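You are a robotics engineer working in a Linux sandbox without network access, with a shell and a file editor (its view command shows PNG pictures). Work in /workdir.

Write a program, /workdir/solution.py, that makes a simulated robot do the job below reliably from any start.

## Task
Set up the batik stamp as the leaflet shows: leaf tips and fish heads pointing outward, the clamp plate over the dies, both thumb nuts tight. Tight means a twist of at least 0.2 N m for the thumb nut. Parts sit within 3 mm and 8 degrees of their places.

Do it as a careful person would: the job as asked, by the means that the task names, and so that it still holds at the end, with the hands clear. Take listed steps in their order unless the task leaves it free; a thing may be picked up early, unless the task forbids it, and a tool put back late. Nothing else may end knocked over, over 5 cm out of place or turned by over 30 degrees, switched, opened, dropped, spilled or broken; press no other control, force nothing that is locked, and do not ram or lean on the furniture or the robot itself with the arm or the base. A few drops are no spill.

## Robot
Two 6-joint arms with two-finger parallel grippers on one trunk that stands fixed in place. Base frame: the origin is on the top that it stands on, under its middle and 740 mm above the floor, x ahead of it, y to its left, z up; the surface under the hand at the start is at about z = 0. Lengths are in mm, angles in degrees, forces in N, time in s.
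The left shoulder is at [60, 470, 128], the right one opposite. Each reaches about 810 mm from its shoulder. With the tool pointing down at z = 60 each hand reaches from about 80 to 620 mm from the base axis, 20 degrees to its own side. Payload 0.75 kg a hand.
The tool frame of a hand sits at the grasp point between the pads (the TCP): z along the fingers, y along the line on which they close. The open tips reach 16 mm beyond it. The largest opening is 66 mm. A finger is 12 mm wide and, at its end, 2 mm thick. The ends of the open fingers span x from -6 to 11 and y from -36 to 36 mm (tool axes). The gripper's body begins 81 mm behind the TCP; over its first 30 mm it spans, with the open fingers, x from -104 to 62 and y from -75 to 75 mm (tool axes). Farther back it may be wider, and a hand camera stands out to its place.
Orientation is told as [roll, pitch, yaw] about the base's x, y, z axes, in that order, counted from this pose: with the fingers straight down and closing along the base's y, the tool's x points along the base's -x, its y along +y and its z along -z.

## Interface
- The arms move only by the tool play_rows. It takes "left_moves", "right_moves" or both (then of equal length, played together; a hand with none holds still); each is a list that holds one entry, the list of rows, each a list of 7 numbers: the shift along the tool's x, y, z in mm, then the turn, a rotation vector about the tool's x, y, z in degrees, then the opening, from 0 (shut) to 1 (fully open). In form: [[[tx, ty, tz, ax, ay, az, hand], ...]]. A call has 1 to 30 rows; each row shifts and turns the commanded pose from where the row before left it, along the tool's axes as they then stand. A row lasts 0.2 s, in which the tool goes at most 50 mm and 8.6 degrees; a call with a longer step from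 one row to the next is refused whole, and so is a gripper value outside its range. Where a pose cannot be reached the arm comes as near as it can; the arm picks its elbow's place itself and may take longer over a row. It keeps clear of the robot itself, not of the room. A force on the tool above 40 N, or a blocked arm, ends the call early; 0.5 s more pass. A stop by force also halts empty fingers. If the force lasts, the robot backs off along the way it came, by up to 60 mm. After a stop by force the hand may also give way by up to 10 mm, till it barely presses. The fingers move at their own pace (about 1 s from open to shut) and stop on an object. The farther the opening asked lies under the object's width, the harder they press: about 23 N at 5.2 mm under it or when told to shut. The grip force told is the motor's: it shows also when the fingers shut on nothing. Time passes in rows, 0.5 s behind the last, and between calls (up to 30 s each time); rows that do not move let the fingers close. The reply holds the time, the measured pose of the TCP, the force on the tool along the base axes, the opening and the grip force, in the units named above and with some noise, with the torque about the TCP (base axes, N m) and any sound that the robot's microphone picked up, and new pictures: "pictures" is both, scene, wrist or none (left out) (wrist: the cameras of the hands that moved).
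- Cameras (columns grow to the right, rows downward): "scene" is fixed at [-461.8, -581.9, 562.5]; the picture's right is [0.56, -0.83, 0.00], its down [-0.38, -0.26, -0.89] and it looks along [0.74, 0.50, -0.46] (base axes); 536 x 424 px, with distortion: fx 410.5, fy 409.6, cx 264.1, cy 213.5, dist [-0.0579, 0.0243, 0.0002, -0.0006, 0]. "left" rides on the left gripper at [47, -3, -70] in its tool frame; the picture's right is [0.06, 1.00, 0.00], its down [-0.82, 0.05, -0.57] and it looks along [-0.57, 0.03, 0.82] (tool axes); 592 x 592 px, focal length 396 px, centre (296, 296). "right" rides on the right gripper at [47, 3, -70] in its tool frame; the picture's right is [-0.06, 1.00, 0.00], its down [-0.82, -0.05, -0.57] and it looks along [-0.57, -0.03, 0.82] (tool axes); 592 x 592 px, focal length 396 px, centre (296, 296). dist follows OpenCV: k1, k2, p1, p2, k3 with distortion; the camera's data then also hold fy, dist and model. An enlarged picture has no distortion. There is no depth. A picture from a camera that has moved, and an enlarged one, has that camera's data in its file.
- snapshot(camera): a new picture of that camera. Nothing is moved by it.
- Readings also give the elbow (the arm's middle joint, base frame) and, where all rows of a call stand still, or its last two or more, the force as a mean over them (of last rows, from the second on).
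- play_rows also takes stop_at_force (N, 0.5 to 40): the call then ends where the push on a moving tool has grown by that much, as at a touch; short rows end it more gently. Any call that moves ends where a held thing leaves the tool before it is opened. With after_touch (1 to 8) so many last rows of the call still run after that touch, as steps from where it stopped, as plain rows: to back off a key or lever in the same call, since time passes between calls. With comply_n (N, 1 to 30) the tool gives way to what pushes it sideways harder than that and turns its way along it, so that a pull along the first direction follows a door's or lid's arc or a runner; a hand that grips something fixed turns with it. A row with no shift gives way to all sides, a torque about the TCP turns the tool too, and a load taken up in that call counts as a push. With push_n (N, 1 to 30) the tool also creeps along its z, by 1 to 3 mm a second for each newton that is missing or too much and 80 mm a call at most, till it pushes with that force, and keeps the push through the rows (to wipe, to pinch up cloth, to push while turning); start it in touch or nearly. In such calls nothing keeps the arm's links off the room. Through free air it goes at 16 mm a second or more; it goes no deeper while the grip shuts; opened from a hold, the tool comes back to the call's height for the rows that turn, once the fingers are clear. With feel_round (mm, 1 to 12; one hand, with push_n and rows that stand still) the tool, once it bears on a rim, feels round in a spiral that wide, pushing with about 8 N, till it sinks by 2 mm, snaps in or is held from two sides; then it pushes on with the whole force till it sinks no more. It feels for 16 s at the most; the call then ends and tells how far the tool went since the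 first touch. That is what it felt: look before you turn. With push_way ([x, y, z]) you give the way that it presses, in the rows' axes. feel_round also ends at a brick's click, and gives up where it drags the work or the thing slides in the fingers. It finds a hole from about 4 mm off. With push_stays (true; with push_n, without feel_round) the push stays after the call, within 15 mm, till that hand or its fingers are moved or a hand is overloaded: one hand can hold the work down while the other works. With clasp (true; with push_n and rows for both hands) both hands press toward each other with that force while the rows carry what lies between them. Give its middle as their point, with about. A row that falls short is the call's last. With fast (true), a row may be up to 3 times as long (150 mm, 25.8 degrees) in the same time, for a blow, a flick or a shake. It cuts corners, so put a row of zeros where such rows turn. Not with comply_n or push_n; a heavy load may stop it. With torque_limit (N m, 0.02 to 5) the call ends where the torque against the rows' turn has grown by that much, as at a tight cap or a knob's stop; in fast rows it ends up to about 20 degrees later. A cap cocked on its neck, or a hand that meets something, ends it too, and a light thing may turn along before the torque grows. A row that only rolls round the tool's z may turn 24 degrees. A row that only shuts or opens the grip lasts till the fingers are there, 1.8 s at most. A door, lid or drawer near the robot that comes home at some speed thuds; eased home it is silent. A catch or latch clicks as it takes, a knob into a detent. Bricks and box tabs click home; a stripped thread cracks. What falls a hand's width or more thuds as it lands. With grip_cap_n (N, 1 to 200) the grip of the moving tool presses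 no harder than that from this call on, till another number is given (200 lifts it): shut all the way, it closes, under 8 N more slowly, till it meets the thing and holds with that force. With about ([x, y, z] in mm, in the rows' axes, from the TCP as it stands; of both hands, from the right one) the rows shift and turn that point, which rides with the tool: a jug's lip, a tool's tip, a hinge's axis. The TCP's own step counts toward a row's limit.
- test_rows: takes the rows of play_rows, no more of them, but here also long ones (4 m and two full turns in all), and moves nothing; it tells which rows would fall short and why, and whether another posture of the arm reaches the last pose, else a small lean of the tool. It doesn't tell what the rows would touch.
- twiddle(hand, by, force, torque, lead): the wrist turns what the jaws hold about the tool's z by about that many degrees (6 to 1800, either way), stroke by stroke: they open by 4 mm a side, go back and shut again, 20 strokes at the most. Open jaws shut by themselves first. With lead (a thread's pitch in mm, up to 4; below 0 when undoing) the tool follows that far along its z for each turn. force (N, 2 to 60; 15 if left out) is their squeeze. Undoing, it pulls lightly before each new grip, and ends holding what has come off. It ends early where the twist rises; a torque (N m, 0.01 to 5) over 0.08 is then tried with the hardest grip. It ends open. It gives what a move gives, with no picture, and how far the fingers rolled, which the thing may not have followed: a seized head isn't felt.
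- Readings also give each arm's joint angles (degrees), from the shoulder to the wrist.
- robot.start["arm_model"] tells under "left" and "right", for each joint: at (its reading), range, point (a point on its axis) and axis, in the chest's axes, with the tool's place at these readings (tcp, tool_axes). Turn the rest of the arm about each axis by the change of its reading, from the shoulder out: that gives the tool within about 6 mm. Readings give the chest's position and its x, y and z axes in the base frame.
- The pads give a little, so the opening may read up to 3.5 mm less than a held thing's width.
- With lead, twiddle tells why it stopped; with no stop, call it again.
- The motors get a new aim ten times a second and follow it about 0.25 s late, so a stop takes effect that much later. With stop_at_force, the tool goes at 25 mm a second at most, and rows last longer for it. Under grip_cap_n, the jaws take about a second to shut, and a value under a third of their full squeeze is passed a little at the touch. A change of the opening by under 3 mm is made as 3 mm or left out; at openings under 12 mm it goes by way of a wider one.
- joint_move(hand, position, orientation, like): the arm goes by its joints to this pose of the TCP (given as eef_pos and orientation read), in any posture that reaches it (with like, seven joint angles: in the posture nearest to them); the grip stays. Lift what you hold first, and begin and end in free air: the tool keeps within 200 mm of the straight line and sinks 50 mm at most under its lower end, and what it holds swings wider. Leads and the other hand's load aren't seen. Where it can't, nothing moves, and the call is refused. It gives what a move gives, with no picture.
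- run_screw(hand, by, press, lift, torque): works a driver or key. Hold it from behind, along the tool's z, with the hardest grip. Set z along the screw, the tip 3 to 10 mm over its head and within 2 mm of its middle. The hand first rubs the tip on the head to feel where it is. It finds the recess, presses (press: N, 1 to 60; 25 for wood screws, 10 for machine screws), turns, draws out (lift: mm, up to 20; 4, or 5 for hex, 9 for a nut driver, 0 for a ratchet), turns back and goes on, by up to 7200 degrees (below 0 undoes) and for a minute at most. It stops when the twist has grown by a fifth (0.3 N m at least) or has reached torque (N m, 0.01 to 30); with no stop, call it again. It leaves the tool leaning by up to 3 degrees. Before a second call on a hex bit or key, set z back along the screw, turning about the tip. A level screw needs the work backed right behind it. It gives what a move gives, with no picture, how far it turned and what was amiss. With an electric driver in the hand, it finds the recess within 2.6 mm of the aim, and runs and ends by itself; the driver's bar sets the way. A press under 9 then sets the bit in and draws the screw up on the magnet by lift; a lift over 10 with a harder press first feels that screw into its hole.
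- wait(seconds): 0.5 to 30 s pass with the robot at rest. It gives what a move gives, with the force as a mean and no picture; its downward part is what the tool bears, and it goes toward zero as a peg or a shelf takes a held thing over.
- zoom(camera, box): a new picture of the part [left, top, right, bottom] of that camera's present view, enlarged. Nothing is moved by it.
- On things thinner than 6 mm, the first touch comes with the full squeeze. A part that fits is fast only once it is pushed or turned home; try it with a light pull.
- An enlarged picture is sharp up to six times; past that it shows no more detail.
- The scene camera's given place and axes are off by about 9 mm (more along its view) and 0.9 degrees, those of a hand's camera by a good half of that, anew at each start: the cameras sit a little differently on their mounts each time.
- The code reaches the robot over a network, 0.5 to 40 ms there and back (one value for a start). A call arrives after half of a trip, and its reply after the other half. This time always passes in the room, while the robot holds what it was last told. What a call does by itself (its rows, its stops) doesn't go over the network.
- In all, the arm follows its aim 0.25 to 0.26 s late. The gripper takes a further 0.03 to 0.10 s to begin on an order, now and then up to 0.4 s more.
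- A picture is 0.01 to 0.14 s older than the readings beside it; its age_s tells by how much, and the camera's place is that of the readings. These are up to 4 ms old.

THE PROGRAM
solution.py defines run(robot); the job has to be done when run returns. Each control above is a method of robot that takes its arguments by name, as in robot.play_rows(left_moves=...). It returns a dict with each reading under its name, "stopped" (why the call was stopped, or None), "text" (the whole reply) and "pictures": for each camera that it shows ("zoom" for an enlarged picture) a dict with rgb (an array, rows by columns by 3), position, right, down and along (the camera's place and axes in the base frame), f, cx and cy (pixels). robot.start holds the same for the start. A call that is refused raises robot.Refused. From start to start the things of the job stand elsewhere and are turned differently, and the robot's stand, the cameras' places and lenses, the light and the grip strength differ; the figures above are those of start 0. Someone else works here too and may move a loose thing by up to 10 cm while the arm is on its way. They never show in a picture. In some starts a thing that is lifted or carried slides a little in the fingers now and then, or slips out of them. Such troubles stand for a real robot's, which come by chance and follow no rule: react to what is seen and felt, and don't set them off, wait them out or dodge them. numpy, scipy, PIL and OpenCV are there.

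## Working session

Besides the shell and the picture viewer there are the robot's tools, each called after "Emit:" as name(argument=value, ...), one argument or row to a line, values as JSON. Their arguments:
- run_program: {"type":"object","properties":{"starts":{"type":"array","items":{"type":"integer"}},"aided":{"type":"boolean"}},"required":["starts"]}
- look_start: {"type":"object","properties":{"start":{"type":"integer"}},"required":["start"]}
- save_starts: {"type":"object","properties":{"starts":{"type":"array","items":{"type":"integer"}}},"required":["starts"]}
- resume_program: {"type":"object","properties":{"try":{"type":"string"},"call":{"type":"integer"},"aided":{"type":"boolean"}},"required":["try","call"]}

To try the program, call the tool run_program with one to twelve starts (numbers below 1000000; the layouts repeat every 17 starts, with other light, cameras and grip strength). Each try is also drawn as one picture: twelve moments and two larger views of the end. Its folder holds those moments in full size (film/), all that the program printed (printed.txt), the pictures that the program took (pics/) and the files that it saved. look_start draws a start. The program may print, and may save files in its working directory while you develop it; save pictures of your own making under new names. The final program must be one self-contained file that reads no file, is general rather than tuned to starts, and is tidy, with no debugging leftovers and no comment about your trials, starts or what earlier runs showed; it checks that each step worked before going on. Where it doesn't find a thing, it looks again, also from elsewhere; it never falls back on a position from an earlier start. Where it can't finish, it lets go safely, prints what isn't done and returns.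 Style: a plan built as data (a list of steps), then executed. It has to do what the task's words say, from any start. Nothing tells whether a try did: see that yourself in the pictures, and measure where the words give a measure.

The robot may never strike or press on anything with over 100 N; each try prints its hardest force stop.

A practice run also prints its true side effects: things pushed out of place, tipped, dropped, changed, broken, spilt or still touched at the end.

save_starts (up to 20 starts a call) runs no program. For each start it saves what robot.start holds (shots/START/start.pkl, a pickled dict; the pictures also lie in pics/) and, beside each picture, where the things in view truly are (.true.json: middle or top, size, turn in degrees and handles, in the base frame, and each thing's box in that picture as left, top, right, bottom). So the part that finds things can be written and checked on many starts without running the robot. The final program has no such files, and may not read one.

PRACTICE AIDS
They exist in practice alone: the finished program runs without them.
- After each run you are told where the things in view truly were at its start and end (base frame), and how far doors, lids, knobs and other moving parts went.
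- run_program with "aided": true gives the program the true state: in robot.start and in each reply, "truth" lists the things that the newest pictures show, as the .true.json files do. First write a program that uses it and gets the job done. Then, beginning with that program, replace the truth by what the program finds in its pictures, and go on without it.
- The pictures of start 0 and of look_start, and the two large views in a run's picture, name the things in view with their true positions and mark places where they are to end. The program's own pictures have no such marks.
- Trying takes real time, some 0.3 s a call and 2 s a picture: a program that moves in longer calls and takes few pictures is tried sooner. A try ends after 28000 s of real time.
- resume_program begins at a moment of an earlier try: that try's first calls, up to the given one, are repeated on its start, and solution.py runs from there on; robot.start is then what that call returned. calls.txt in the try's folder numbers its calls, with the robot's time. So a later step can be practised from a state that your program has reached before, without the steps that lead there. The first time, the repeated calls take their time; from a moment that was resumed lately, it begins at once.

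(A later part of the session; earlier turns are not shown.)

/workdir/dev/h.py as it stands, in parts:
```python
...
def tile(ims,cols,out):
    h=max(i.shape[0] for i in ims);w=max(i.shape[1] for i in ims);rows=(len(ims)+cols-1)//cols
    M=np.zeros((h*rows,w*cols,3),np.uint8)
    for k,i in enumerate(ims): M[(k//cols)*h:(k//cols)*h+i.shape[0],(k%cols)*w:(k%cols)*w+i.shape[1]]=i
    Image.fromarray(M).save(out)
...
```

Emit:
run_program(
  starts=[65,67,68,69,70,71],
)

```text
start 65: the program ran to its end; ended at 806 s after 415 calls; force stops 0; side effects: none; picture: runs/041_start65/film.png
truly, at the start (base frame, mm): flower die middle [508.0, 304.0, 14.0], turned -97.0 degrees; leaf die middle [486.0, 231.0, 14.0], turned 117.0 degrees; fish die middle [407.0, 47.0, 14.0], turned 33.0 degrees; leaf die middle [116.0, 198.0, 14.0], turned -99.0 degrees; fish die middle [426.0, -96.0, 14.0], turned 64.0 degrees; leaf die middle [187.0, 108.0, 14.0], turned -88.0 degrees; fish die middle [397.0, 191.0, 14.0], turned 172.0 degrees; clamp plate middle [378.0, -345.0, 15.0], turned -77.0 degrees; thumb nut middle [33.0, -194.0, 7.0], turned -143.0 degrees; thumb nut middle [95.0, -164.0, 7.0], turned -35.0 degrees; stamp block middle [275.0, -50.0, 45.0], turned -90.0 degrees; star die middle [302.0, 144.0, 14.0], turned -50.0 degrees; star die middle [300.0, 286.0, 14.0], turned -80.0 degrees; plate rest middle [378.0, -345.0, 6.0], turned -77.0 degrees; leaflet middle [633.0, -63.0, 133.0], turned -85.0 degrees
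truly, at the end (base frame, mm): flower die middle [275.0, -50.0, 79.0], turned -91.0 degrees; leaf die middle [249.0, -5.0, 79.0], turned 29.0 degrees; fish die middle [223.0, -50.0, 79.0], turned 89.0 degrees; leaf die middle [248.0, -95.0, 79.0], turned 149.0 degrees; fish die middle [300.0, -95.0, 79.0], turned -151.0 degrees; leaf die middle [327.0, -51.0, 79.0], turned -91.0 degrees; fish die middle [301.0, -6.0, 79.0], turned -31.0 degrees; clamp plate middle [275.0, -51.0, 72.0], turned -91.0 degrees; thumb nut middle [274.0, -150.0, 82.0], turned -178.0 degrees; thumb nut middle [276.0, 50.0, 82.0], turned -64.0 degrees; plate rest middle [377.0, -345.0, 6.0], turned -77.0 degrees; star die middle [300.0, 286.0, 14.0], turned -80.0 degrees; star die middle [302.0, 144.0, 14.0], turned -50.0 degrees; stamp block middle [275.0, -50.0, 45.0], turned -91.0 degrees
The stamp is set up.

start 67: the program ran to its end; ended at 851 s after 444 calls; force stops 0; side effects: none; picture: runs/041_start67/film.png
truly, at the start (base frame, mm): flower die middle [99.0, 314.0, 14.0], turned -38.0 degrees; leaf die middle [370.0, 148.0, 14.0], turned -84.0 degrees; fish die middle [102.0, -168.0, 14.0], turned 89.0 degrees; leaf die middle [115.0, 23.0, 14.0], turned 90.0 degrees; fish die middle [223.0, 320.0, 14.0], turned -152.0 degrees; leaf die middle [463.0, 127.0, 14.0], turned 70.0 degrees; fish die middle [462.0, 204.0, 14.0], turned 64.0 degrees; clamp plate middle [332.0, -441.0, 15.0], turned -108.0 degrees; thumb nut middle [411.0, -250.0, 7.0], turned -118.0 degrees; thumb nut middle [172.0, -257.0, 7.0], turned -109.0 degrees; stamp block middle [275.0, -100.0, 45.0], turned -90.0 degrees; star die middle [300.0, 236.0, 14.0], turned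 -80.0 degrees; star die middle [302.0, 94.0, 14.0], turned -50.0 degrees; leaflet middle [614.0, -104.0, 133.0], turned -94.0 degrees; plate rest middle [332.0, -441.0, 6.0], turned -108.0 degrees
truly, at the end (base frame, mm): flower die middle [274.0, -100.0, 79.0], turned -180.0 degrees; leaf die middle [249.0, -56.0, 79.0], turned 30.0 degrees; fish die middle [300.0, -146.0, 79.0], turned -150.0 degrees; leaf die middle [248.0, -145.0, 79.0], turned 150.0 degrees; fish die middle [300.0, -56.0, 79.0], turned -30.0 degrees; leaf die middle [326.0, -101.0, 79.0], turned -90.0 degrees; fish die middle [223.0, -100.0, 79.0], turned 90.0 degrees; clamp plate middle [274.0, -101.0, 72.0], turned -90.0 degrees; thumb nut middle [274.0, -1.0, 82.0], turned -143.0 degrees; thumb nut middle [274.0, -201.0, 82.0], turned -145.0 degrees; plate rest middle [333.0, -441.0, 6.0], turned -108.0 degrees; star die middle [300.0, 236.0, 14.0], turned -80.0 degrees; stamp block middle [274.0, -101.0, 45.0], turned -90.0 degrees; star die middle [302.0, 94.0, 14.0], turned -50.0 degrees
The stamp is set up.

start 68: the program ran to its end; ended at 841 s after 419 calls; force stops 0; side effects: none; picture: runs/041_start68/film.png
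truly, at the start (base frame, mm): flower die middle [445.0, 299.0, 14.0], turned -154.0 degrees; leaf die middle [387.0, 192.0, 14.0], turned 120.0 degrees; fish die middle [440.0, 60.0, 14.0], turned -34.0 degrees; leaf die middle [452.0, 154.0, 14.0], turned -83.0 degrees; fish die middle [349.0, 317.0, 14.0], turned 16.0 degrees; leaf die middle [445.0, -81.0, 14.0], turned 37.0 degrees; fish die middle [236.0, 221.0, 14.0], turned 2.0 degrees; clamp plate middle [364.0, -380.0, 15.0], turned -66.0 degrees; thumb nut middle [114.0, -223.0, 7.0], turned 29.0 degrees; thumb nut middle [84.0, -327.0, 7.0], turned 64.0 degrees; star die middle [300.0, 236.0, 14.0], turned -80.0 degrees; star die middle [302.0, 94.0, 14.0], turned -50.0 degrees; plate rest middle [364.0, -380.0, 6.0], turned -66.0 degrees; stamp block middle [275.0, -100.0, 45.0], turned -90.0 degrees
truly, at the end (base frame, mm): flower die middle [274.0, -100.0, 79.0], turned -90.0 degrees; leaf die middle [249.0, -55.0, 79.0], turned 30.0 degrees; fish die middle [300.0, -145.0, 79.0], turned -150.0 degrees; leaf die middle [326.0, -100.0, 79.0], turned -90.0 degrees; fish die middle [300.0, -56.0, 79.0], turned -30.0 degrees; leaf die middle [249.0, -145.0, 79.0], turned 150.0 degrees; fish die middle [222.0, -100.0, 79.0], turned 90.0 degrees; clamp plate middle [274.0, -100.0, 72.0], turned -90.0 degrees; thumb nut middle [275.0, 0.0, 82.0], turned 4.0 degrees; thumb nut middle [274.0, -200.0, 82.0], turned 64.0 degrees; plate rest middle [364.0, -380.0, 6.0], turned -66.0 degrees; star die middle [300.0, 236.0, 14.0], turned -80.0 degrees; stamp block middle [275.0, -100.0, 45.0], turned -90.0 degrees; star die middle [302.0, 94.0, 14.0], turned -50.0 degrees
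The stamp is set up.

start 69: the program ran to its end; ended at 864 s after 442 calls; force stops 0; side effects: none; picture: runs/041_start69/film.png
truly, at the start (base frame, mm): flower die middle [374.0, -6.0, 14.0], turned 123.0 degrees; leaf die middle [344.0, 116.0, 14.0], turned -19.0 degrees; fish die middle [398.0, -109.0, 14.0], turned -71.0 degrees; leaf die middle [296.0, 216.0, 14.0], turned 64.0 degrees; fish die middle [116.0, 189.0, 14.0], turned 2.0 degrees; leaf die middle [402.0, 236.0, 14.0], turned -113.0 degrees; fish die middle [113.0, 277.0, 14.0], turned 130.0 degrees; clamp plate middle [326.0, -313.0, 15.0], turned -77.0 degrees; thumb nut middle [41.0, -191.0, 7.0], turned -148.0 degrees; thumb nut middle [61.0, -330.0, 7.0], turned 73.0 degrees; stamp block middle [225.0, -50.0, 45.0], turned -90.0 degrees; star die middle [252.0, 144.0, 14.0], turned -50.0 degrees; leaflet middle [583.0, -83.0, 133.0], turned -98.0 degrees; star die middle [250.0, 286.0, 14.0], turned -80.0 degrees; plate rest middle [326.0, -313.0, 6.0], turned -77.0 degrees
truly, at the end (base frame, mm): flower die middle [225.0, -51.0, 79.0], turned 179.0 degrees; leaf die middle [199.0, -95.0, 79.0], turned 150.0 degrees; fish die middle [251.0, -96.0, 79.0], turned -150.0 degrees; leaf die middle [277.0, -51.0, 79.0], turned -90.0 degrees; fish die middle [251.0, -6.0, 79.0], turned -30.0 degrees; leaf die middle [200.0, -5.0, 79.0], turned 29.0 degrees; fish die middle [173.0, -50.0, 79.0], turned 90.0 degrees; clamp plate middle [225.0, -51.0, 72.0], turned -91.0 degrees; thumb nut middle [226.0, 50.0, 82.0], turned 179.0 degrees; thumb nut middle [224.0, -150.0, 82.0], turned 124.0 degrees; star die middle [250.0, 286.0, 14.0], turned -80.0 degrees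; plate rest middle [326.0, -313.0, 6.0], turned -77.0 degrees; star die middle [252.0, 144.0, 14.0], turned -50.0 degrees; stamp block middle [225.0, -50.0, 45.0], turned -91.0 degrees
The stamp is set up.

start 70: the program ran to its end; ended at 832 s after 432 calls; force stops 0; side effects: none; picture: runs/041_start70/film.png
truly, at the start (base frame, mm): flower die middle [54.0, 324.0, 14.0], turned 56.0 degrees; leaf die middle [443.0, 101.0, 14.0], turned -102.0 degrees; fish die middle [414.0, 266.0, 14.0], turned 85.0 degrees; leaf die middle [221.0, 243.0, 14.0], turned 134.0 degrees; fish die middle [424.0, 30.0, 14.0], turned -127.0 degrees; leaf die middle [387.0, 189.0, 14.0], turned 134.0 degrees; fish die middle [81.0, 119.0, 14.0], turned 154.0 degrees; clamp plate middle [391.0, -300.0, 15.0], turned -86.0 degrees; thumb nut middle [263.0, -255.0, 7.0], turned 139.0 degrees; thumb nut middle [108.0, -107.0, 7.0], turned -132.0 degrees; star die middle [302.0, 194.0, 14.0], turned -50.0 degrees; star die middle [300.0, 336.0, 14.0], turned -80.0 degrees; stamp block middle [275.0, 0.0, 45.0], turned -90.0 degrees; plate rest middle [391.0, -300.0, 6.0], turned -86.0 degrees; leaflet middle [639.0, 98.0, 133.0], turned -83.0 degrees
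truly, at the end (base frame, mm): flower die middle [275.0, 1.0, 79.0], turned 180.0 degrees; leaf die middle [249.0, -44.0, 79.0], turned 150.0 degrees; fish die middle [301.0, 45.0, 79.0], turned -30.0 degrees; leaf die middle [249.0, 46.0, 79.0], turned 30.0 degrees; fish die middle [300.0, -45.0, 79.0], turned -150.0 degrees; leaf die middle [327.0, 0.0, 79.0], turned -90.0 degrees; fish die middle [223.0, 1.0, 79.0], turned 90.0 degrees; clamp plate middle [274.0, 0.0, 72.0], turned -91.0 degrees; thumb nut middle [274.0, -100.0, 82.0], turned 123.0 degrees; thumb nut middle [275.0, 100.0, 82.0], turned -151.0 degrees; star die middle [300.0, 336.0, 14.0], turned -80.0 degrees; plate rest middle [392.0, -300.0, 6.0], turned -86.0 degrees; star die middle [302.0, 194.0, 14.0], turned -50.0 degrees
The stamp is set up.

start 71: the program ran to its end; ended at 839 s after 425 calls; force stops 0; side effects: none; picture: runs/041_start71/film.png
truly, at the start (base frame, mm): flower die middle [122.0, 93.0, 14.0], turned 111.0 degrees; leaf die middle [361.0, -25.0, 14.0], turned -21.0 degrees; fish die middle [319.0, 105.0, 14.0], turned -77.0 degrees; leaf die middle [12.0, 127.0, 14.0], turned 46.0 degrees; fish die middle [342.0, 269.0, 14.0], turned -35.0 degrees; leaf die middle [367.0, 174.0, 14.0], turned -80.0 degrees; fish die middle [92.0, 322.0, 14.0], turned -116.0 degrees; clamp plate middle [277.0, -416.0, 15.0], turned -70.0 degrees; thumb nut middle [373.0, -130.0, 7.0], turned 102.0 degrees; star die middle [200.0, 236.0, 14.0], turned -80.0 degrees; plate rest middle [277.0, -416.0, 6.0], turned -70.0 degrees; star die middle [202.0, 94.0, 14.0], turned -50.0 degrees; stamp block middle [175.0, -100.0, 45.0], turned -90.0 degrees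; leaflet middle [523.0, -53.0, 133.0], turned -89.0 degrees
truly, at the end (base frame, mm): flower die middle [175.0, -100.0, 79.0], turned 179.0 degrees; leaf die middle [149.0, -145.0, 79.0], turned 149.0 degrees; fish die middle [201.0, -145.0, 79.0], turned -151.0 degrees; leaf die middle [227.0, -100.0, 79.0], turned -91.0 degrees; fish die middle [123.0, -99.0, 79.0], turned 89.0 degrees; leaf die middle [150.0, -55.0, 79.0], turned 29.0 degrees; fish die middle [202.0, -55.0, 79.0], turned -31.0 degrees; clamp plate middle [175.0, -100.0, 72.0], turned -91.0 degrees; thumb nut middle [174.0, -200.0, 82.0], turned 62.0 degrees; thumb nut middle [176.0, 0.0, 82.0], turned 63.0 degrees; plate rest middle [277.0, -416.0, 6.0], turned -70.0 degrees; star die middle [200.0, 236.0, 14.0], turned -80.0 degrees; stamp block middle [175.0, -100.0, 45.0], turned -90.0 degrees; star die middle [202.0, 94.0, 14.0], turned -50.0 degrees
The stamp is set up.
```

```bash
cd /workdir && cmp solution.py /tmp/final_v3.py && echo same
```

```text
same
```

Emit:
run_program(
  starts=[72,73,74,75,76,77],
)

```text
start 72: the program ran to its end; ended at 877 s after 453 calls; force stops 0; side effects: none; picture: runs/042_start72/film.png
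truly, at the start (base frame, mm): flower die middle [399.0, 55.0, 14.0], turned -43.0 degrees; leaf die middle [364.0, 169.0, 14.0], turned 39.0 degrees; fish die middle [452.0, -42.0, 14.0], turned -37.0 degrees; leaf die middle [114.0, -185.0, 14.0], turned 141.0 degrees; fish die middle [531.0, 237.0, 14.0], turned 149.0 degrees; fish die middle [96.0, 240.0, 14.0], turned -179.0 degrees; clamp plate middle [377.0, -396.0, 15.0], turned -80.0 degrees; thumb nut middle [50.0, -220.0, 7.0], turned -6.0 degrees; thumb nut middle [228.0, -278.0, 7.0], turned -55.0 degrees; stamp block middle [275.0, -100.0, 45.0], turned -90.0 degrees; star die middle [300.0, 236.0, 14.0], turned -80.0 degrees; star die middle [302.0, 94.0, 14.0], turned -50.0 degrees; leaflet middle [625.0, -115.0, 133.0], turned -95.0 degrees; plate rest middle [377.0, -396.0, 6.0], turned -80.0 degrees
truly, at the end (base frame, mm): flower die middle [275.0, -99.0, 79.0], turned -1.0 degrees; leaf die middle [327.0, -100.0, 79.0], turned -91.0 degrees; fish die middle [300.0, -145.0, 79.0], turned -151.0 degrees; leaf die middle [248.0, -144.0, 79.0], turned 149.0 degrees; fish die middle [223.0, -99.0, 79.0], turned 89.0 degrees; leaf die middle [249.0, -55.0, 79.0], turned 29.0 degrees; fish die middle [301.0, -55.0, 79.0], turned -31.0 degrees; clamp plate middle [274.0, -100.0, 72.0], turned -91.0 degrees; thumb nut middle [276.0, 0.0, 82.0], turned -124.0 degrees; thumb nut middle [274.0, -200.0, 82.0], turned -90.0 degrees; plate rest middle [377.0, -396.0, 6.0], turned -80.0 degrees; star die middle [300.0, 236.0, 14.0], turned -80.0 degrees; stamp block middle [275.0, -100.0, 45.0], turned -91.0 degrees; star die middle [302.0, 94.0, 14.0], turned -50.0 degrees
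The stamp is set up.

start 73: the program ran to its end; ended at 850 s after 415 calls; force stops 0; side effects: none; picture: runs/042_start73/film.png
truly, at the start (base frame, mm): flower die middle [344.0, 89.0, 14.0], turned -100.0 degrees; leaf die middle [206.0, 399.0, 14.0], turned -86.0 degrees; fish die middle [328.0, 313.0, 14.0], turned 83.0 degrees; leaf die middle [55.0, 158.0, 14.0], turned -98.0 degrees; fish die middle [104.0, 240.0, 14.0], turned -79.0 degrees; leaf die middle [440.0, 335.0, 14.0], turned -99.0 degrees; fish die middle [346.0, 168.0, 14.0], turned 103.0 degrees; clamp plate middle [284.0, -276.0, 15.0], turned -89.0 degrees; thumb nut middle [36.0, -92.0, 7.0], turned 93.0 degrees; thumb nut middle [320.0, -22.0, 7.0], turned 89.0 degrees; star die middle [200.0, 336.0, 14.0], turned -80.0 degrees; star die middle [202.0, 194.0, 14.0], turned -50.0 degrees; plate rest middle [284.0, -276.0, 6.0], turned -89.0 degrees
truly, at the end (base frame, mm): flower die middle [175.0, 0.0, 79.0], turned -90.0 degrees; leaf die middle [227.0, -1.0, 79.0], turned -90.0 degrees; fish die middle [201.0, 45.0, 79.0], turned -30.0 degrees; leaf die middle [149.0, 45.0, 79.0], turned 30.0 degrees; fish die middle [123.0, 0.0, 79.0], turned 89.0 degrees; leaf die middle [149.0, -45.0, 79.0], turned 150.0 degrees; fish die middle [200.0, -45.0, 79.0], turned -150.0 degrees; clamp plate middle [174.0, -1.0, 72.0], turned -90.0 degrees; thumb nut middle [176.0, 100.0, 82.0], turned 63.0 degrees; thumb nut middle [174.0, -100.0, 82.0], turned 63.0 degrees; star die middle [200.0, 336.0, 14.0], turned -80.0 degrees; plate rest middle [283.0, -276.0, 6.0], turned -90.0 degrees; star die middle [202.0, 194.0, 14.0], turned -50.0 degrees
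The stamp is set up.

start 74: the program ran to its end; ended at 1058 s after 521 calls; force stops 0; side effects: none; picture: runs/042_start74/film.png
truly, at the start (base frame, mm): flower die middle [152.0, 177.0, 14.0], turned 53.0 degrees; leaf die middle [214.0, 317.0, 14.0], turned -168.0 degrees; fish die middle [430.0, 60.0, 14.0], turned 6.0 degrees; leaf die middle [218.0, 200.0, 14.0], turned -87.0 degrees; fish die middle [413.0, 390.0, 14.0], turned 6.0 degrees; leaf die middle [443.0, 249.0, 14.0], turned 53.0 degrees; fish die middle [40.0, 194.0, 14.0], turned 37.0 degrees; clamp plate middle [321.0, -324.0, 15.0], turned -93.0 degrees; thumb nut middle [184.0, -346.0, 7.0], turned 178.0 degrees; thumb nut middle [405.0, -113.0, 7.0], turned -59.0 degrees; star die middle [300.0, 336.0, 14.0], turned -80.0 degrees; star die middle [302.0, 194.0, 14.0], turned -50.0 degrees; plate rest middle [321.0, -324.0, 6.0], turned -93.0 degrees; stamp block middle [275.0, 0.0, 45.0], turned -90.0 degrees
truly, at the end (base frame, mm): flower die middle [275.0, 0.0, 79.0], turned 89.0 degrees; leaf die middle [249.0, 45.0, 79.0], turned 29.0 degrees; fish die middle [301.0, -45.0, 79.0], turned -151.0 degrees; leaf die middle [249.0, -45.0, 79.0], turned 150.0 degrees; fish die middle [223.0, 1.0, 79.0], turned 89.0 degrees; leaf die middle [327.0, 0.0, 79.0], turned -91.0 degrees; fish die middle [301.0, 45.0, 79.0], turned -30.0 degrees; clamp plate middle [275.0, 0.0, 72.0], turned -90.0 degrees; thumb nut middle [274.0, -100.0, 82.0], turned 152.0 degrees; thumb nut middle [276.0, 100.0, 82.0], turned 35.0 degrees; star die middle [300.0, 336.0, 14.0], turned -80.0 degrees; plate rest middle [321.0, -324.0, 6.0], turned -93.0 degrees; star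 die middle [302.0, 194.0, 14.0], turned -50.0 degrees
Trouble with the step 'fit and tighten the thumb nuts': the left arm was stopped: stopped in row 6 (left hand): the held thing left the tool; the commanded pose is now the measured one.
The stamp is set up.

start 75: the program ran to its end; ended at 812 s after 402 calls; force stops 0; side effects: none; picture: runs/042_start75/film.png
truly, at the start (base frame, mm): flower die middle [360.0, 105.0, 14.0], turned 109.0 degrees; leaf die middle [340.0, 255.0, 14.0], turned -31.0 degrees; fish die middle [59.0, -160.0, 14.0], turned -149.0 degrees; leaf die middle [55.0, 120.0, 14.0], turned -162.0 degrees; fish die middle [124.0, 290.0, 14.0], turned -62.0 degrees; leaf die middle [359.0, -5.0, 14.0], turned 45.0 degrees; fish die middle [135.0, 91.0, 14.0], turned -16.0 degrees; clamp plate middle [299.0, -427.0, 15.0], turned -108.0 degrees; thumb nut middle [374.0, -149.0, 7.0], turned 96.0 degrees; thumb nut middle [378.0, -258.0, 7.0], turned 26.0 degrees; stamp block middle [225.0, -100.0, 45.0], turned -90.0 degrees; star die middle [252.0, 94.0, 14.0], turned -50.0 degrees; star die middle [250.0, 236.0, 14.0], turned -80.0 degrees; leaflet middle [578.0, 28.0, 133.0], turned -79.0 degrees; plate rest middle [299.0, -427.0, 6.0], turned -108.0 degrees
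truly, at the end (base frame, mm): flower die middle [225.0, -101.0, 79.0], turned 89.0 degrees; leaf die middle [199.0, -55.0, 79.0], turned 29.0 degrees; fish die middle [251.0, -146.0, 79.0], turned -151.0 degrees; leaf die middle [277.0, -101.0, 79.0], turned -91.0 degrees; fish die middle [252.0, -56.0, 79.0], turned -31.0 degrees; leaf die middle [199.0, -145.0, 79.0], turned 149.0 degrees; fish die middle [173.0, -100.0, 79.0], turned 89.0 degrees; clamp plate middle [225.0, -101.0, 72.0], turned -91.0 degrees; thumb nut middle [226.0, 0.0, 82.0], turned 65.0 degrees; thumb nut middle [224.0, -200.0, 82.0], turned 3.0 degrees; plate rest middle [299.0, -427.0, 6.0], turned -109.0 degrees; star die middle [250.0, 236.0, 14.0], turned -80.0 degrees; stamp block middle [225.0, -100.0, 45.0], turned -91.0 degrees; star die middle [252.0, 94.0, 14.0], turned -50.0 degrees
The stamp is set up.

start 76: the program ran to its end; ended at 833 s after 419 calls; force stops 0; side effects: none; picture: runs/042_start76/film.png
truly, at the start (base frame, mm): flower die middle [289.0, 173.0, 14.0], turned -71.0 degrees; leaf die middle [155.0, 172.0, 14.0], turned -71.0 degrees; fish die middle [322.0, -174.0, 14.0], turned -100.0 degrees; leaf die middle [306.0, 63.0, 14.0], turned -62.0 degrees; fish die middle [368.0, -69.0, 14.0], turned 95.0 degrees; leaf die middle [386.0, 307.0, 14.0], turned -110.0 degrees; fish die middle [32.0, 294.0, 14.0], turned -157.0 degrees; clamp plate middle [243.0, -399.0, 15.0], turned -93.0 degrees; thumb nut middle [91.0, -293.0, 7.0], turned 12.0 degrees; thumb nut middle [373.0, -286.0, 7.0], turned -73.0 degrees; star die middle [202.0, 94.0, 14.0], turned -50.0 degrees; leaflet middle [528.0, -12.0, 133.0], turned -97.0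 degrees; stamp block middle [175.0, -100.0, 45.0], turned -90.0 degrees; star die middle [200.0, 236.0, 14.0], turned -80.0 degrees; plate rest middle [243.0, -399.0, 6.0], turned -93.0 degrees
truly, at the end (base frame, mm): flower die middle [175.0, -101.0, 79.0], turned -90.0 degrees; leaf die middle [227.0, -101.0, 79.0], turned -90.0 degrees; fish die middle [201.0, -146.0, 79.0], turned -150.0 degrees; leaf die middle [149.0, -145.0, 79.0], turned 150.0 degrees; fish die middle [123.0, -100.0, 79.0], turned 90.0 degrees; leaf die middle [149.0, -55.0, 79.0], turned 30.0 degrees; fish die middle [201.0, -56.0, 79.0], turned -30.0 degrees; clamp plate middle [175.0, -101.0, 72.0], turned 90.0 degrees; thumb nut middle [174.0, -200.0, 82.0], turned -26.0 degrees; thumb nut middle [176.0, 0.0, 82.0], turned -84.0 degrees; plate rest middle [243.0, -399.0, 6.0], turned -93.0 degrees; star die middle [200.0, 236.0, 14.0], turned -80.0 degrees; stamp block middle [175.0, -100.0, 45.0], turned -90.0 degrees; star die middle [202.0, 94.0, 14.0], turned -50.0 degrees
The stamp is set up.

start 77: the program ran to its end; ended at 943 s after 491 calls; force stops 0; side effects: none; picture: runs/042_start77/film.png
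truly, at the start (base frame, mm): flower die middle [431.0, -58.0, 14.0], turned -118.0 degrees; leaf die middle [151.0, 156.0, 14.0], turned 128.0 degrees; fish die middle [372.0, 229.0, 14.0], turned 4.0 degrees; leaf die middle [113.0, 233.0, 14.0], turned -170.0 degrees; fish die middle [291.0, 336.0, 14.0], turned -167.0 degrees; leaf die middle [284.0, 162.0, 14.0], turned 93.0 degrees; fish die middle [450.0, 42.0, 14.0], turned 117.0 degrees; clamp plate middle [329.0, -403.0, 15.0], turned -89.0 degrees; thumb nut middle [120.0, -210.0, 7.0], turned 160.0 degrees; thumb nut middle [433.0, -225.0, 7.0], turned -105.0 degrees; stamp block middle [275.0, -100.0, 45.0], turned -90.0 degrees; star die middle [302.0, 94.0, 14.0], turned -50.0 degrees; star die middle [300.0, 236.0, 14.0], turned -80.0 degrees; leaflet middle [612.0, -154.0, 133.0], turned -96.0 degrees; plate rest middle [329.0, -403.0, 6.0], turned -89.0 degrees
truly, at the end (base frame, mm): flower die middle [275.0, -100.0, 79.0], turned 0.0 degrees; leaf die middle [327.0, -100.0, 79.0], turned -91.0 degrees; fish die middle [223.0, -99.0, 79.0], turned 89.0 degrees; leaf die middle [249.0, -54.0, 79.0], turned 30.0 degrees; fish die middle [301.0, -55.0, 79.0], turned -30.0 degrees; leaf die middle [249.0, -145.0, 79.0], turned 150.0 degrees; fish die middle [301.0, -145.0, 79.0], turned -150.0 degrees; clamp plate middle [275.0, -100.0, 72.0], turned -90.0 degrees; thumb nut middle [275.0, 0.0, 82.0], turned 28.0 degrees; thumb nut middle [274.0, -200.0, 82.0], turned -117.0 degrees; plate rest middle [329.0, -403.0, 6.0], turned -89.0 degrees; star die middle [300.0, 236.0, 14.0], turned -80.0 degrees; stamp block middle [275.0, -100.0, 45.0], turned -90.0 degrees; star die middle [302.0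, 94.0, 14.0], turned -50.0 degrees
The stamp is set up.
```

Emit:
run_program(
  starts=[78,79,80,81,83,424242],
)

```text
start 78: the program ran to its end; ended at 826 s after 412 calls; force stops 0; side effects: none; picture: runs/043_start78/film.png
truly, at the start (base frame, mm): flower die middle [374.0, 331.0, 14.0], turned -47.0 degrees; leaf die middle [85.0, 300.0, 14.0], turned 102.0 degrees; fish die middle [191.0, 157.0, 14.0], turned 18.0 degrees; leaf die middle [408.0, -136.0, 14.0], turned -103.0 degrees; fish die middle [468.0, -46.0, 14.0], turned 131.0 degrees; leaf die middle [459.0, 150.0, 14.0], turned -94.0 degrees; fish die middle [125.0, -64.0, 14.0], turned -9.0 degrees; clamp plate middle [370.0, -404.0, 15.0], turned -81.0 degrees; thumb nut middle [171.0, -394.0, 7.0], turned -120.0 degrees; stamp block middle [275.0, -100.0, 45.0], turned -90.0 degrees; star die middle [302.0, 94.0, 14.0], turned -50.0 degrees; star die middle [300.0, 236.0, 14.0], turned -80.0 degrees; leaflet middle [636.0, -118.0, 133.0], turned -94.0 degrees; plate rest middle [370.0, -404.0, 6.0], turned -81.0 degrees
truly, at the end (base frame, mm): flower die middle [275.0, -100.0, 79.0], turned 0.0 degrees; leaf die middle [249.0, -55.0, 79.0], turned 29.0 degrees; fish die middle [301.0, -56.0, 79.0], turned -31.0 degrees; leaf die middle [249.0, -145.0, 79.0], turned 150.0 degrees; fish die middle [223.0, -100.0, 79.0], turned 89.0 degrees; leaf die middle [327.0, -101.0, 79.0], turned -91.0 degrees; fish die middle [300.0, -146.0, 79.0], turned -150.0 degrees; clamp plate middle [274.0, -101.0, 72.0], turned -90.0 degrees; thumb nut middle [274.0, -200.0, 82.0], turned -148.0 degrees; thumb nut middle [276.0, 0.0, 82.0], turned 95.0 degrees;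 plate rest middle [370.0, -404.0, 6.0], turned -81.0 degrees; star die middle [300.0, 236.0, 14.0], turned -80.0 degrees; stamp block middle [275.0, -100.0, 45.0], turned -90.0 degrees; star die middle [302.0, 94.0, 14.0], turned -50.0 degrees
The stamp is set up.

start 79: the program ran to its end; ended at 900 s after 445 calls; force stops 0; side effects: none; picture: runs/043_start79/film.png
truly, at the start (base frame, mm): flower die middle [393.0, -110.0, 14.0], turned 111.0 degrees; leaf die middle [345.0, 271.0, 14.0], turned 51.0 degrees; fish die middle [90.0, -97.0, 14.0], turned -57.0 degrees; leaf die middle [99.0, 269.0, 14.0], turned 58.0 degrees; fish die middle [152.0, 147.0, 14.0], turned 79.0 degrees; leaf die middle [347.0, 150.0, 14.0], turned -13.0 degrees; clamp plate middle [297.0, -387.0, 15.0], turned -107.0 degrees; thumb nut middle [133.0, -215.0, 7.0], turned -131.0 degrees; thumb nut middle [59.0, -349.0, 7.0], turned 31.0 degrees; stamp block middle [225.0, -50.0, 45.0], turned -90.0 degrees; star die middle [252.0, 144.0, 14.0], turned -50.0 degrees; leaflet middle [548.0, -50.0, 133.0], turned -91.0 degrees; star die middle [250.0, 286.0, 14.0], turned -80.0 degrees; plate rest middle [297.0, -387.0, 6.0], turned -107.0 degrees
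truly, at the end (base frame, mm): flower die middle [225.0, -51.0, 79.0], turned 90.0 degrees; leaf die middle [199.0, -6.0, 79.0], turned 30.0 degrees; fish die middle [250.0, -96.0, 79.0], turned -150.0 degrees; leaf die middle [277.0, -51.0, 79.0], turned -90.0 degrees; fish die middle [173.0, -50.0, 79.0], turned 90.0 degrees; leaf die middle [198.0, -95.0, 79.0], turned 151.0 degrees; fish die middle [251.0, -6.0, 79.0], turned -30.0 degrees; clamp plate middle [225.0, -51.0, 72.0], turned -90.0 degrees; thumb nut middle [225.0, 49.0, 82.0], turned -178.0 degrees; thumb nut middle [224.0, -151.0, 82.0], turned 32.0 degrees; plate rest middle [297.0, -387.0, 6.0], turned -107.0 degrees; star die middle [250.0, 286.0, 14.0], turned -80.0 degrees; star die middle [252.0, 144.0, 14.0], turned -50.0 degrees; stamp block middle [225.0, -51.0, 45.0], turned -90.0 degrees
Trouble with the step 'fit the clamp plate': the right arm was stopped: stopped in row 6 (right hand): the held thing left the tool; the commanded pose is now the measured one.
The stamp is set up.

start 80: the program ran to its end; ended at 792 s after 401 calls; force stops 0; side effects: none; picture: runs/043_start80/film.png
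truly, at the start (base frame, mm): flower die middle [310.0, 339.0, 14.0], turned -115.0 degrees; leaf die middle [142.0, 308.0, 14.0], turned 131.0 degrees; fish die middle [419.0, -13.0, 14.0], turned -56.0 degrees; leaf die middle [422.0, -105.0, 14.0], turned -60.0 degrees; fish die middle [475.0, 112.0, 14.0], turned -113.0 degrees; leaf die middle [132.0, 63.0, 14.0], turned -115.0 degrees; fish die middle [220.0, 251.0, 14.0], turned -68.0 degrees; clamp plate middle [347.0, -436.0, 15.0], turned -84.0 degrees; thumb nut middle [423.0, -196.0, 7.0], turned -144.0 degrees; thumb nut middle [130.0, -345.0, 7.0], turned -17.0 degrees; stamp block middle [275.0, -100.0, 45.0], turned -90.0 degrees; star die middle [300.0, 236.0, 14.0], turned -80.0 degrees; star die middle [302.0, 94.0, 14.0], turned -50.0 degrees; leaflet middle [616.0, -227.0, 133.0], turned -74.0 degrees; plate rest middle [347.0, -436.0, 6.0], turned -84.0 degrees
truly, at the end (base frame, mm): flower die middle [275.0, -100.0, 79.0], turned -90.0 degrees; leaf die middle [249.0, -55.0, 79.0], turned 29.0 degrees; fish die middle [301.0, -146.0, 79.0], turned -151.0 degrees; leaf die middle [249.0, -145.0, 79.0], turned 149.0 degrees; fish die middle [223.0, -100.0, 79.0], turned 89.0 degrees; leaf die middle [327.0, -101.0, 79.0], turned -91.0 degrees; fish die middle [301.0, -56.0, 79.0], turned -31.0 degrees; clamp plate middle [275.0, -101.0, 72.0], turned -91.0 degrees; thumb nut middle [276.0, 0.0, 82.0], turned -177.0 degrees; thumb nut middle [274.0, -200.0, 82.0], turned -57.0 degrees; plate rest middle [347.0, -436.0, 6.0], turned -84.0 degrees; star die middle [300.0, 236.0, 14.0], turned -80.0 degrees; stamp block middle [275.0, -100.0, 45.0], turned -91.0 degrees; star die middle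 [302.0, 94.0, 14.0], turned -50.0 degrees; leaflet middle [616.0, -227.0, 133.0], turned -74.0 degrees
The stamp is set up.

start 81: the program ran to its end; ended at 858 s after 422 calls; force stops 0; side effects: none; picture: runs/043_start81/film.png
truly, at the start (base frame, mm): flower die middle [324.0, 225.0, 14.0], turned 22.0 degrees; leaf die middle [326.0, 130.0, 14.0], turned 52.0 degrees; fish die middle [312.0, 436.0, 14.0], turned -118.0 degrees; leaf die middle [-75.0, 316.0, 14.0], turned -177.0 degrees; fish die middle [235.0, 405.0, 14.0], turned 108.0 degrees; leaf die middle [69.0, 199.0, 14.0], turned 35.0 degrees; fish die middle [328.0, -19.0, 14.0], turned 166.0 degrees; clamp plate middle [271.0, -272.0, 15.0], turned -80.0 degrees; thumb nut middle [16.0, -238.0, 7.0], turned 25.0 degrees; star die middle [200.0, 336.0, 14.0], turned -80.0 degrees; plate rest middle [271.0, -272.0, 6.0], turned -80.0 degrees; stamp block middle [175.0, 0.0, 45.0], turned -90.0 degrees
truly, at the end (base frame, mm): flower die middle [175.0, 0.0, 79.0], turned -1.0 degrees; leaf die middle [148.0, -45.0, 79.0], turned 150.0 degrees; fish die middle [201.0, 45.0, 79.0], turned -30.0 degrees; leaf die middle [227.0, 0.0, 79.0], turned -90.0 degrees; fish die middle [123.0, 1.0, 79.0], turned 90.0 degrees; leaf die middle [149.0, 45.0, 79.0], turned 30.0 degrees; fish die middle [200.0, -45.0, 79.0], turned -150.0 degrees; clamp plate middle [175.0, 0.0, 72.0], turned -91.0 degrees; thumb nut middle [176.0, 100.0, 82.0], turned 7.0 degrees; thumb nut middle [174.0, -100.0, 82.0], turned 3.0 degrees; star die middle [200.0, 336.0, 14.0], turned -80.0 degrees; plate rest middle [271.0, -272.0, 6.0], turned -80.0 degrees; star die middle [202.0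, 194.0, 14.0], turned -50.0 degrees
The stamp is set up.

start 83: the program ran to its end; ended at 890 s after 469 calls; force stops 0; side effects: none; picture: runs/043_start83/film.png
truly, at the start (base frame, mm): flower die middle [102.0, 314.0, 14.0], turned 11.0 degrees; leaf die middle [350.0, 207.0, 14.0], turned -40.0 degrees; fish die middle [362.0, 92.0, 14.0], turned 158.0 degrees; leaf die middle [372.0, -57.0, 14.0], turned 72.0 degrees; fish die middle [404.0, 286.0, 14.0], turned -159.0 degrees; leaf die middle [245.0, 411.0, 14.0], turned -129.0 degrees; fish die middle [381.0, 6.0, 14.0], turned 90.0 degrees; clamp plate middle [324.0, -370.0, 15.0], turned -113.0 degrees; thumb nut middle [360.0, -156.0, 7.0], turned -29.0 degrees; thumb nut middle [86.0, -142.0, 7.0], turned -122.0 degrees; stamp block middle [225.0, -50.0, 45.0], turned -90.0 degrees; star die middle [250.0, 286.0, 14.0], turned -80.0 degrees; star die middle [252.0, 144.0, 14.0], turned -50.0 degrees; leaflet middle [572.0, 40.0, 133.0], turned -89.0 degrees; plate rest middle [324.0, -370.0, 6.0], turned -113.0 degrees
truly, at the end (base frame, mm): flower die middle [225.0, -51.0, 79.0], turned -90.0 degrees; leaf die middle [277.0, -51.0, 79.0], turned -90.0 degrees; fish die middle [173.0, -51.0, 79.0], turned 90.0 degrees; leaf die middle [199.0, -96.0, 79.0], turned 150.0 degrees; fish die middle [251.0, -6.0, 79.0], turned -30.0 degrees; leaf die middle [199.0, -6.0, 79.0], turned 30.0 degrees; fish die middle [251.0, -96.0, 79.0], turned -150.0 degrees; clamp plate middle [225.0, -51.0, 72.0], turned -90.0 degrees; thumb nut middle [225.0, -150.0, 82.0], turned -58.0 degrees; thumb nut middle [225.0, 50.0, 82.0], turned -145.0 degrees; plate rest middle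 [324.0, -370.0, 6.0], turned -113.0 degrees; stamp block middle [225.0, -50.0, 45.0], turned -90.0 degrees
The stamp is set up.

start 424242: the program ran to its end; ended at 824 s after 423 calls; force stops 0; side effects: none; picture: runs/043_start424242/film.png
truly, at the start (base frame, mm): flower die middle [360.0, 105.0, 14.0], turned 109.0 degrees; leaf die middle [340.0, 255.0, 14.0], turned -31.0 degrees; fish die middle [59.0, -160.0, 14.0], turned -149.0 degrees; leaf die middle [55.0, 120.0, 14.0], turned -162.0 degrees; fish die middle [124.0, 290.0, 14.0], turned -62.0 degrees; leaf die middle [359.0, -5.0, 14.0], turned 45.0 degrees; fish die middle [135.0, 91.0, 14.0], turned -16.0 degrees; clamp plate middle [299.0, -427.0, 15.0], turned -108.0 degrees; thumb nut middle [374.0, -149.0, 7.0], turned 96.0 degrees; thumb nut middle [378.0, -258.0, 7.0], turned 26.0 degrees; stamp block middle [225.0, -100.0, 45.0], turned -90.0 degrees; star die middle [250.0, 236.0, 14.0], turned -80.0 degrees; star die middle [252.0, 94.0, 14.0], turned -50.0 degrees; leaflet middle [578.0, 28.0, 133.0], turned -79.0 degrees; plate rest middle [299.0, -427.0, 6.0], turned -108.0 degrees
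truly, at the end (base frame, mm): flower die middle [225.0, -100.0, 79.0], turned 90.0 degrees; leaf die middle [199.0, -55.0, 79.0], turned 29.0 degrees; fish die middle [250.0, -146.0, 79.0], turned -150.0 degrees; leaf die middle [277.0, -101.0, 79.0], turned -90.0 degrees; fish die middle [251.0, -56.0, 79.0], turned -31.0 degrees; leaf die middle [199.0, -145.0, 79.0], turned 149.0 degrees; fish die middle [173.0, -100.0, 79.0], turned 89.0 degrees; clamp plate middle [224.0, -101.0, 72.0], turned -91.0 degrees; thumb nut middle [226.0, 0.0, 82.0], turned 94.0 degrees; thumb nut middle [224.0, -200.0, 82.0], turned 3.0 degrees; plate rest middle [299.0, -427.0, 6.0], turned -109.0 degrees; star die middle [250.0, 236.0, 14.0], turned -80.0 degrees; stamp block middle [225.0, -100.0, 45.0], turned -91.0 degrees; star die middle [252.0, 94.0, 14.0], turned -50.0 degrees
The stamp is set up.
```

```bash
cd /workdir && cmp solution.py /tmp/final_v3.py && cmp solution.py runs/043_start79/solution.py && echo unchanged; grep -c -E "note\(|pickle|truth|open\(" solution.py; grep -H Trouble runs/04[123]*/printed.txt | cut -c1-170; cd dev && python - <<'E'
from h import *
import glob
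ims=[]
for d in sorted(glob.glob('/workdir/runs/04[123]*')):
    f=sorted(glob.glob(d+'/pics/*_[lr]*.png'))[-1]
    im=np.array(Image.open(f).convert('RGB').resize((220,220)));cv2.putText(im,d.split('start')[1],(2,16),0,.6,(255,0,0),2);ims.append(im)
tile(ims,6,'/tmp/a.png')
E
```

```text
unchanged
0
runs/042_start74/printed.txt:Trouble with the step 'fit and tighten the thumb nuts': the left arm was stopped: stopped in row 6 (left hand): the held thing left the tool;
runs/043_start79/printed.txt:Trouble with the step 'fit the clamp plate': the right arm was stopped: stopped in row 6 (right hand): the held thing left the tool; the comm
```

View /tmp/a.png

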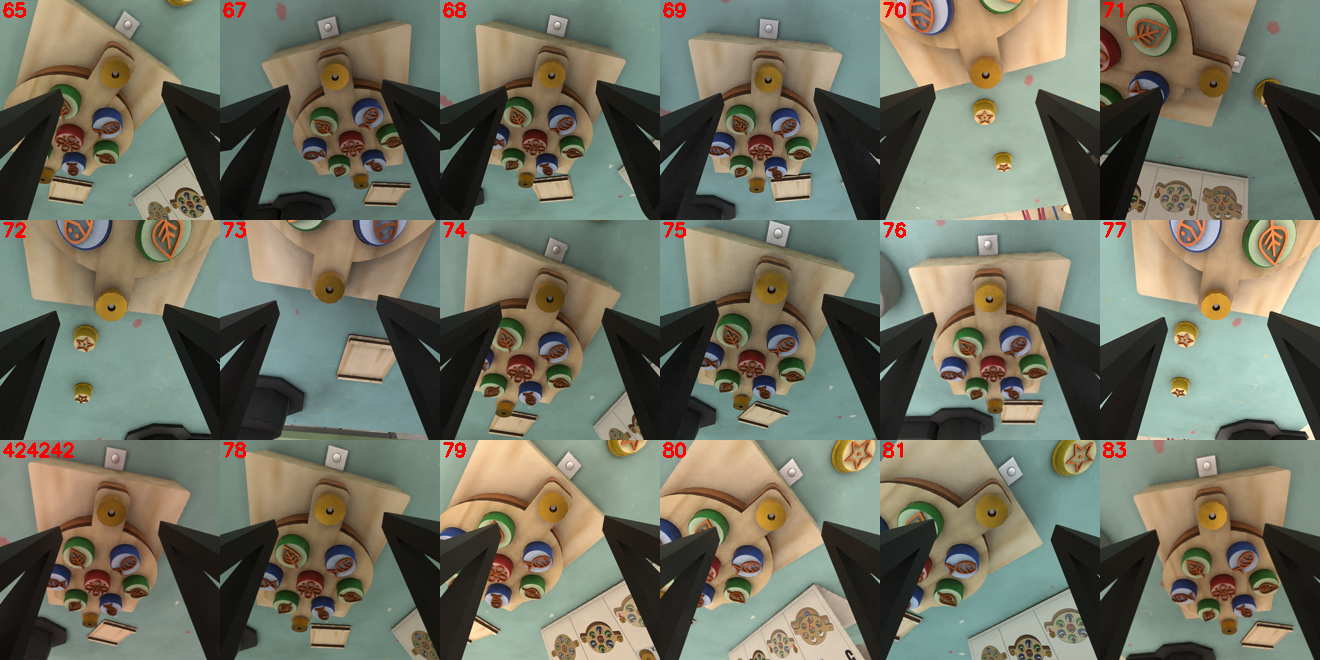

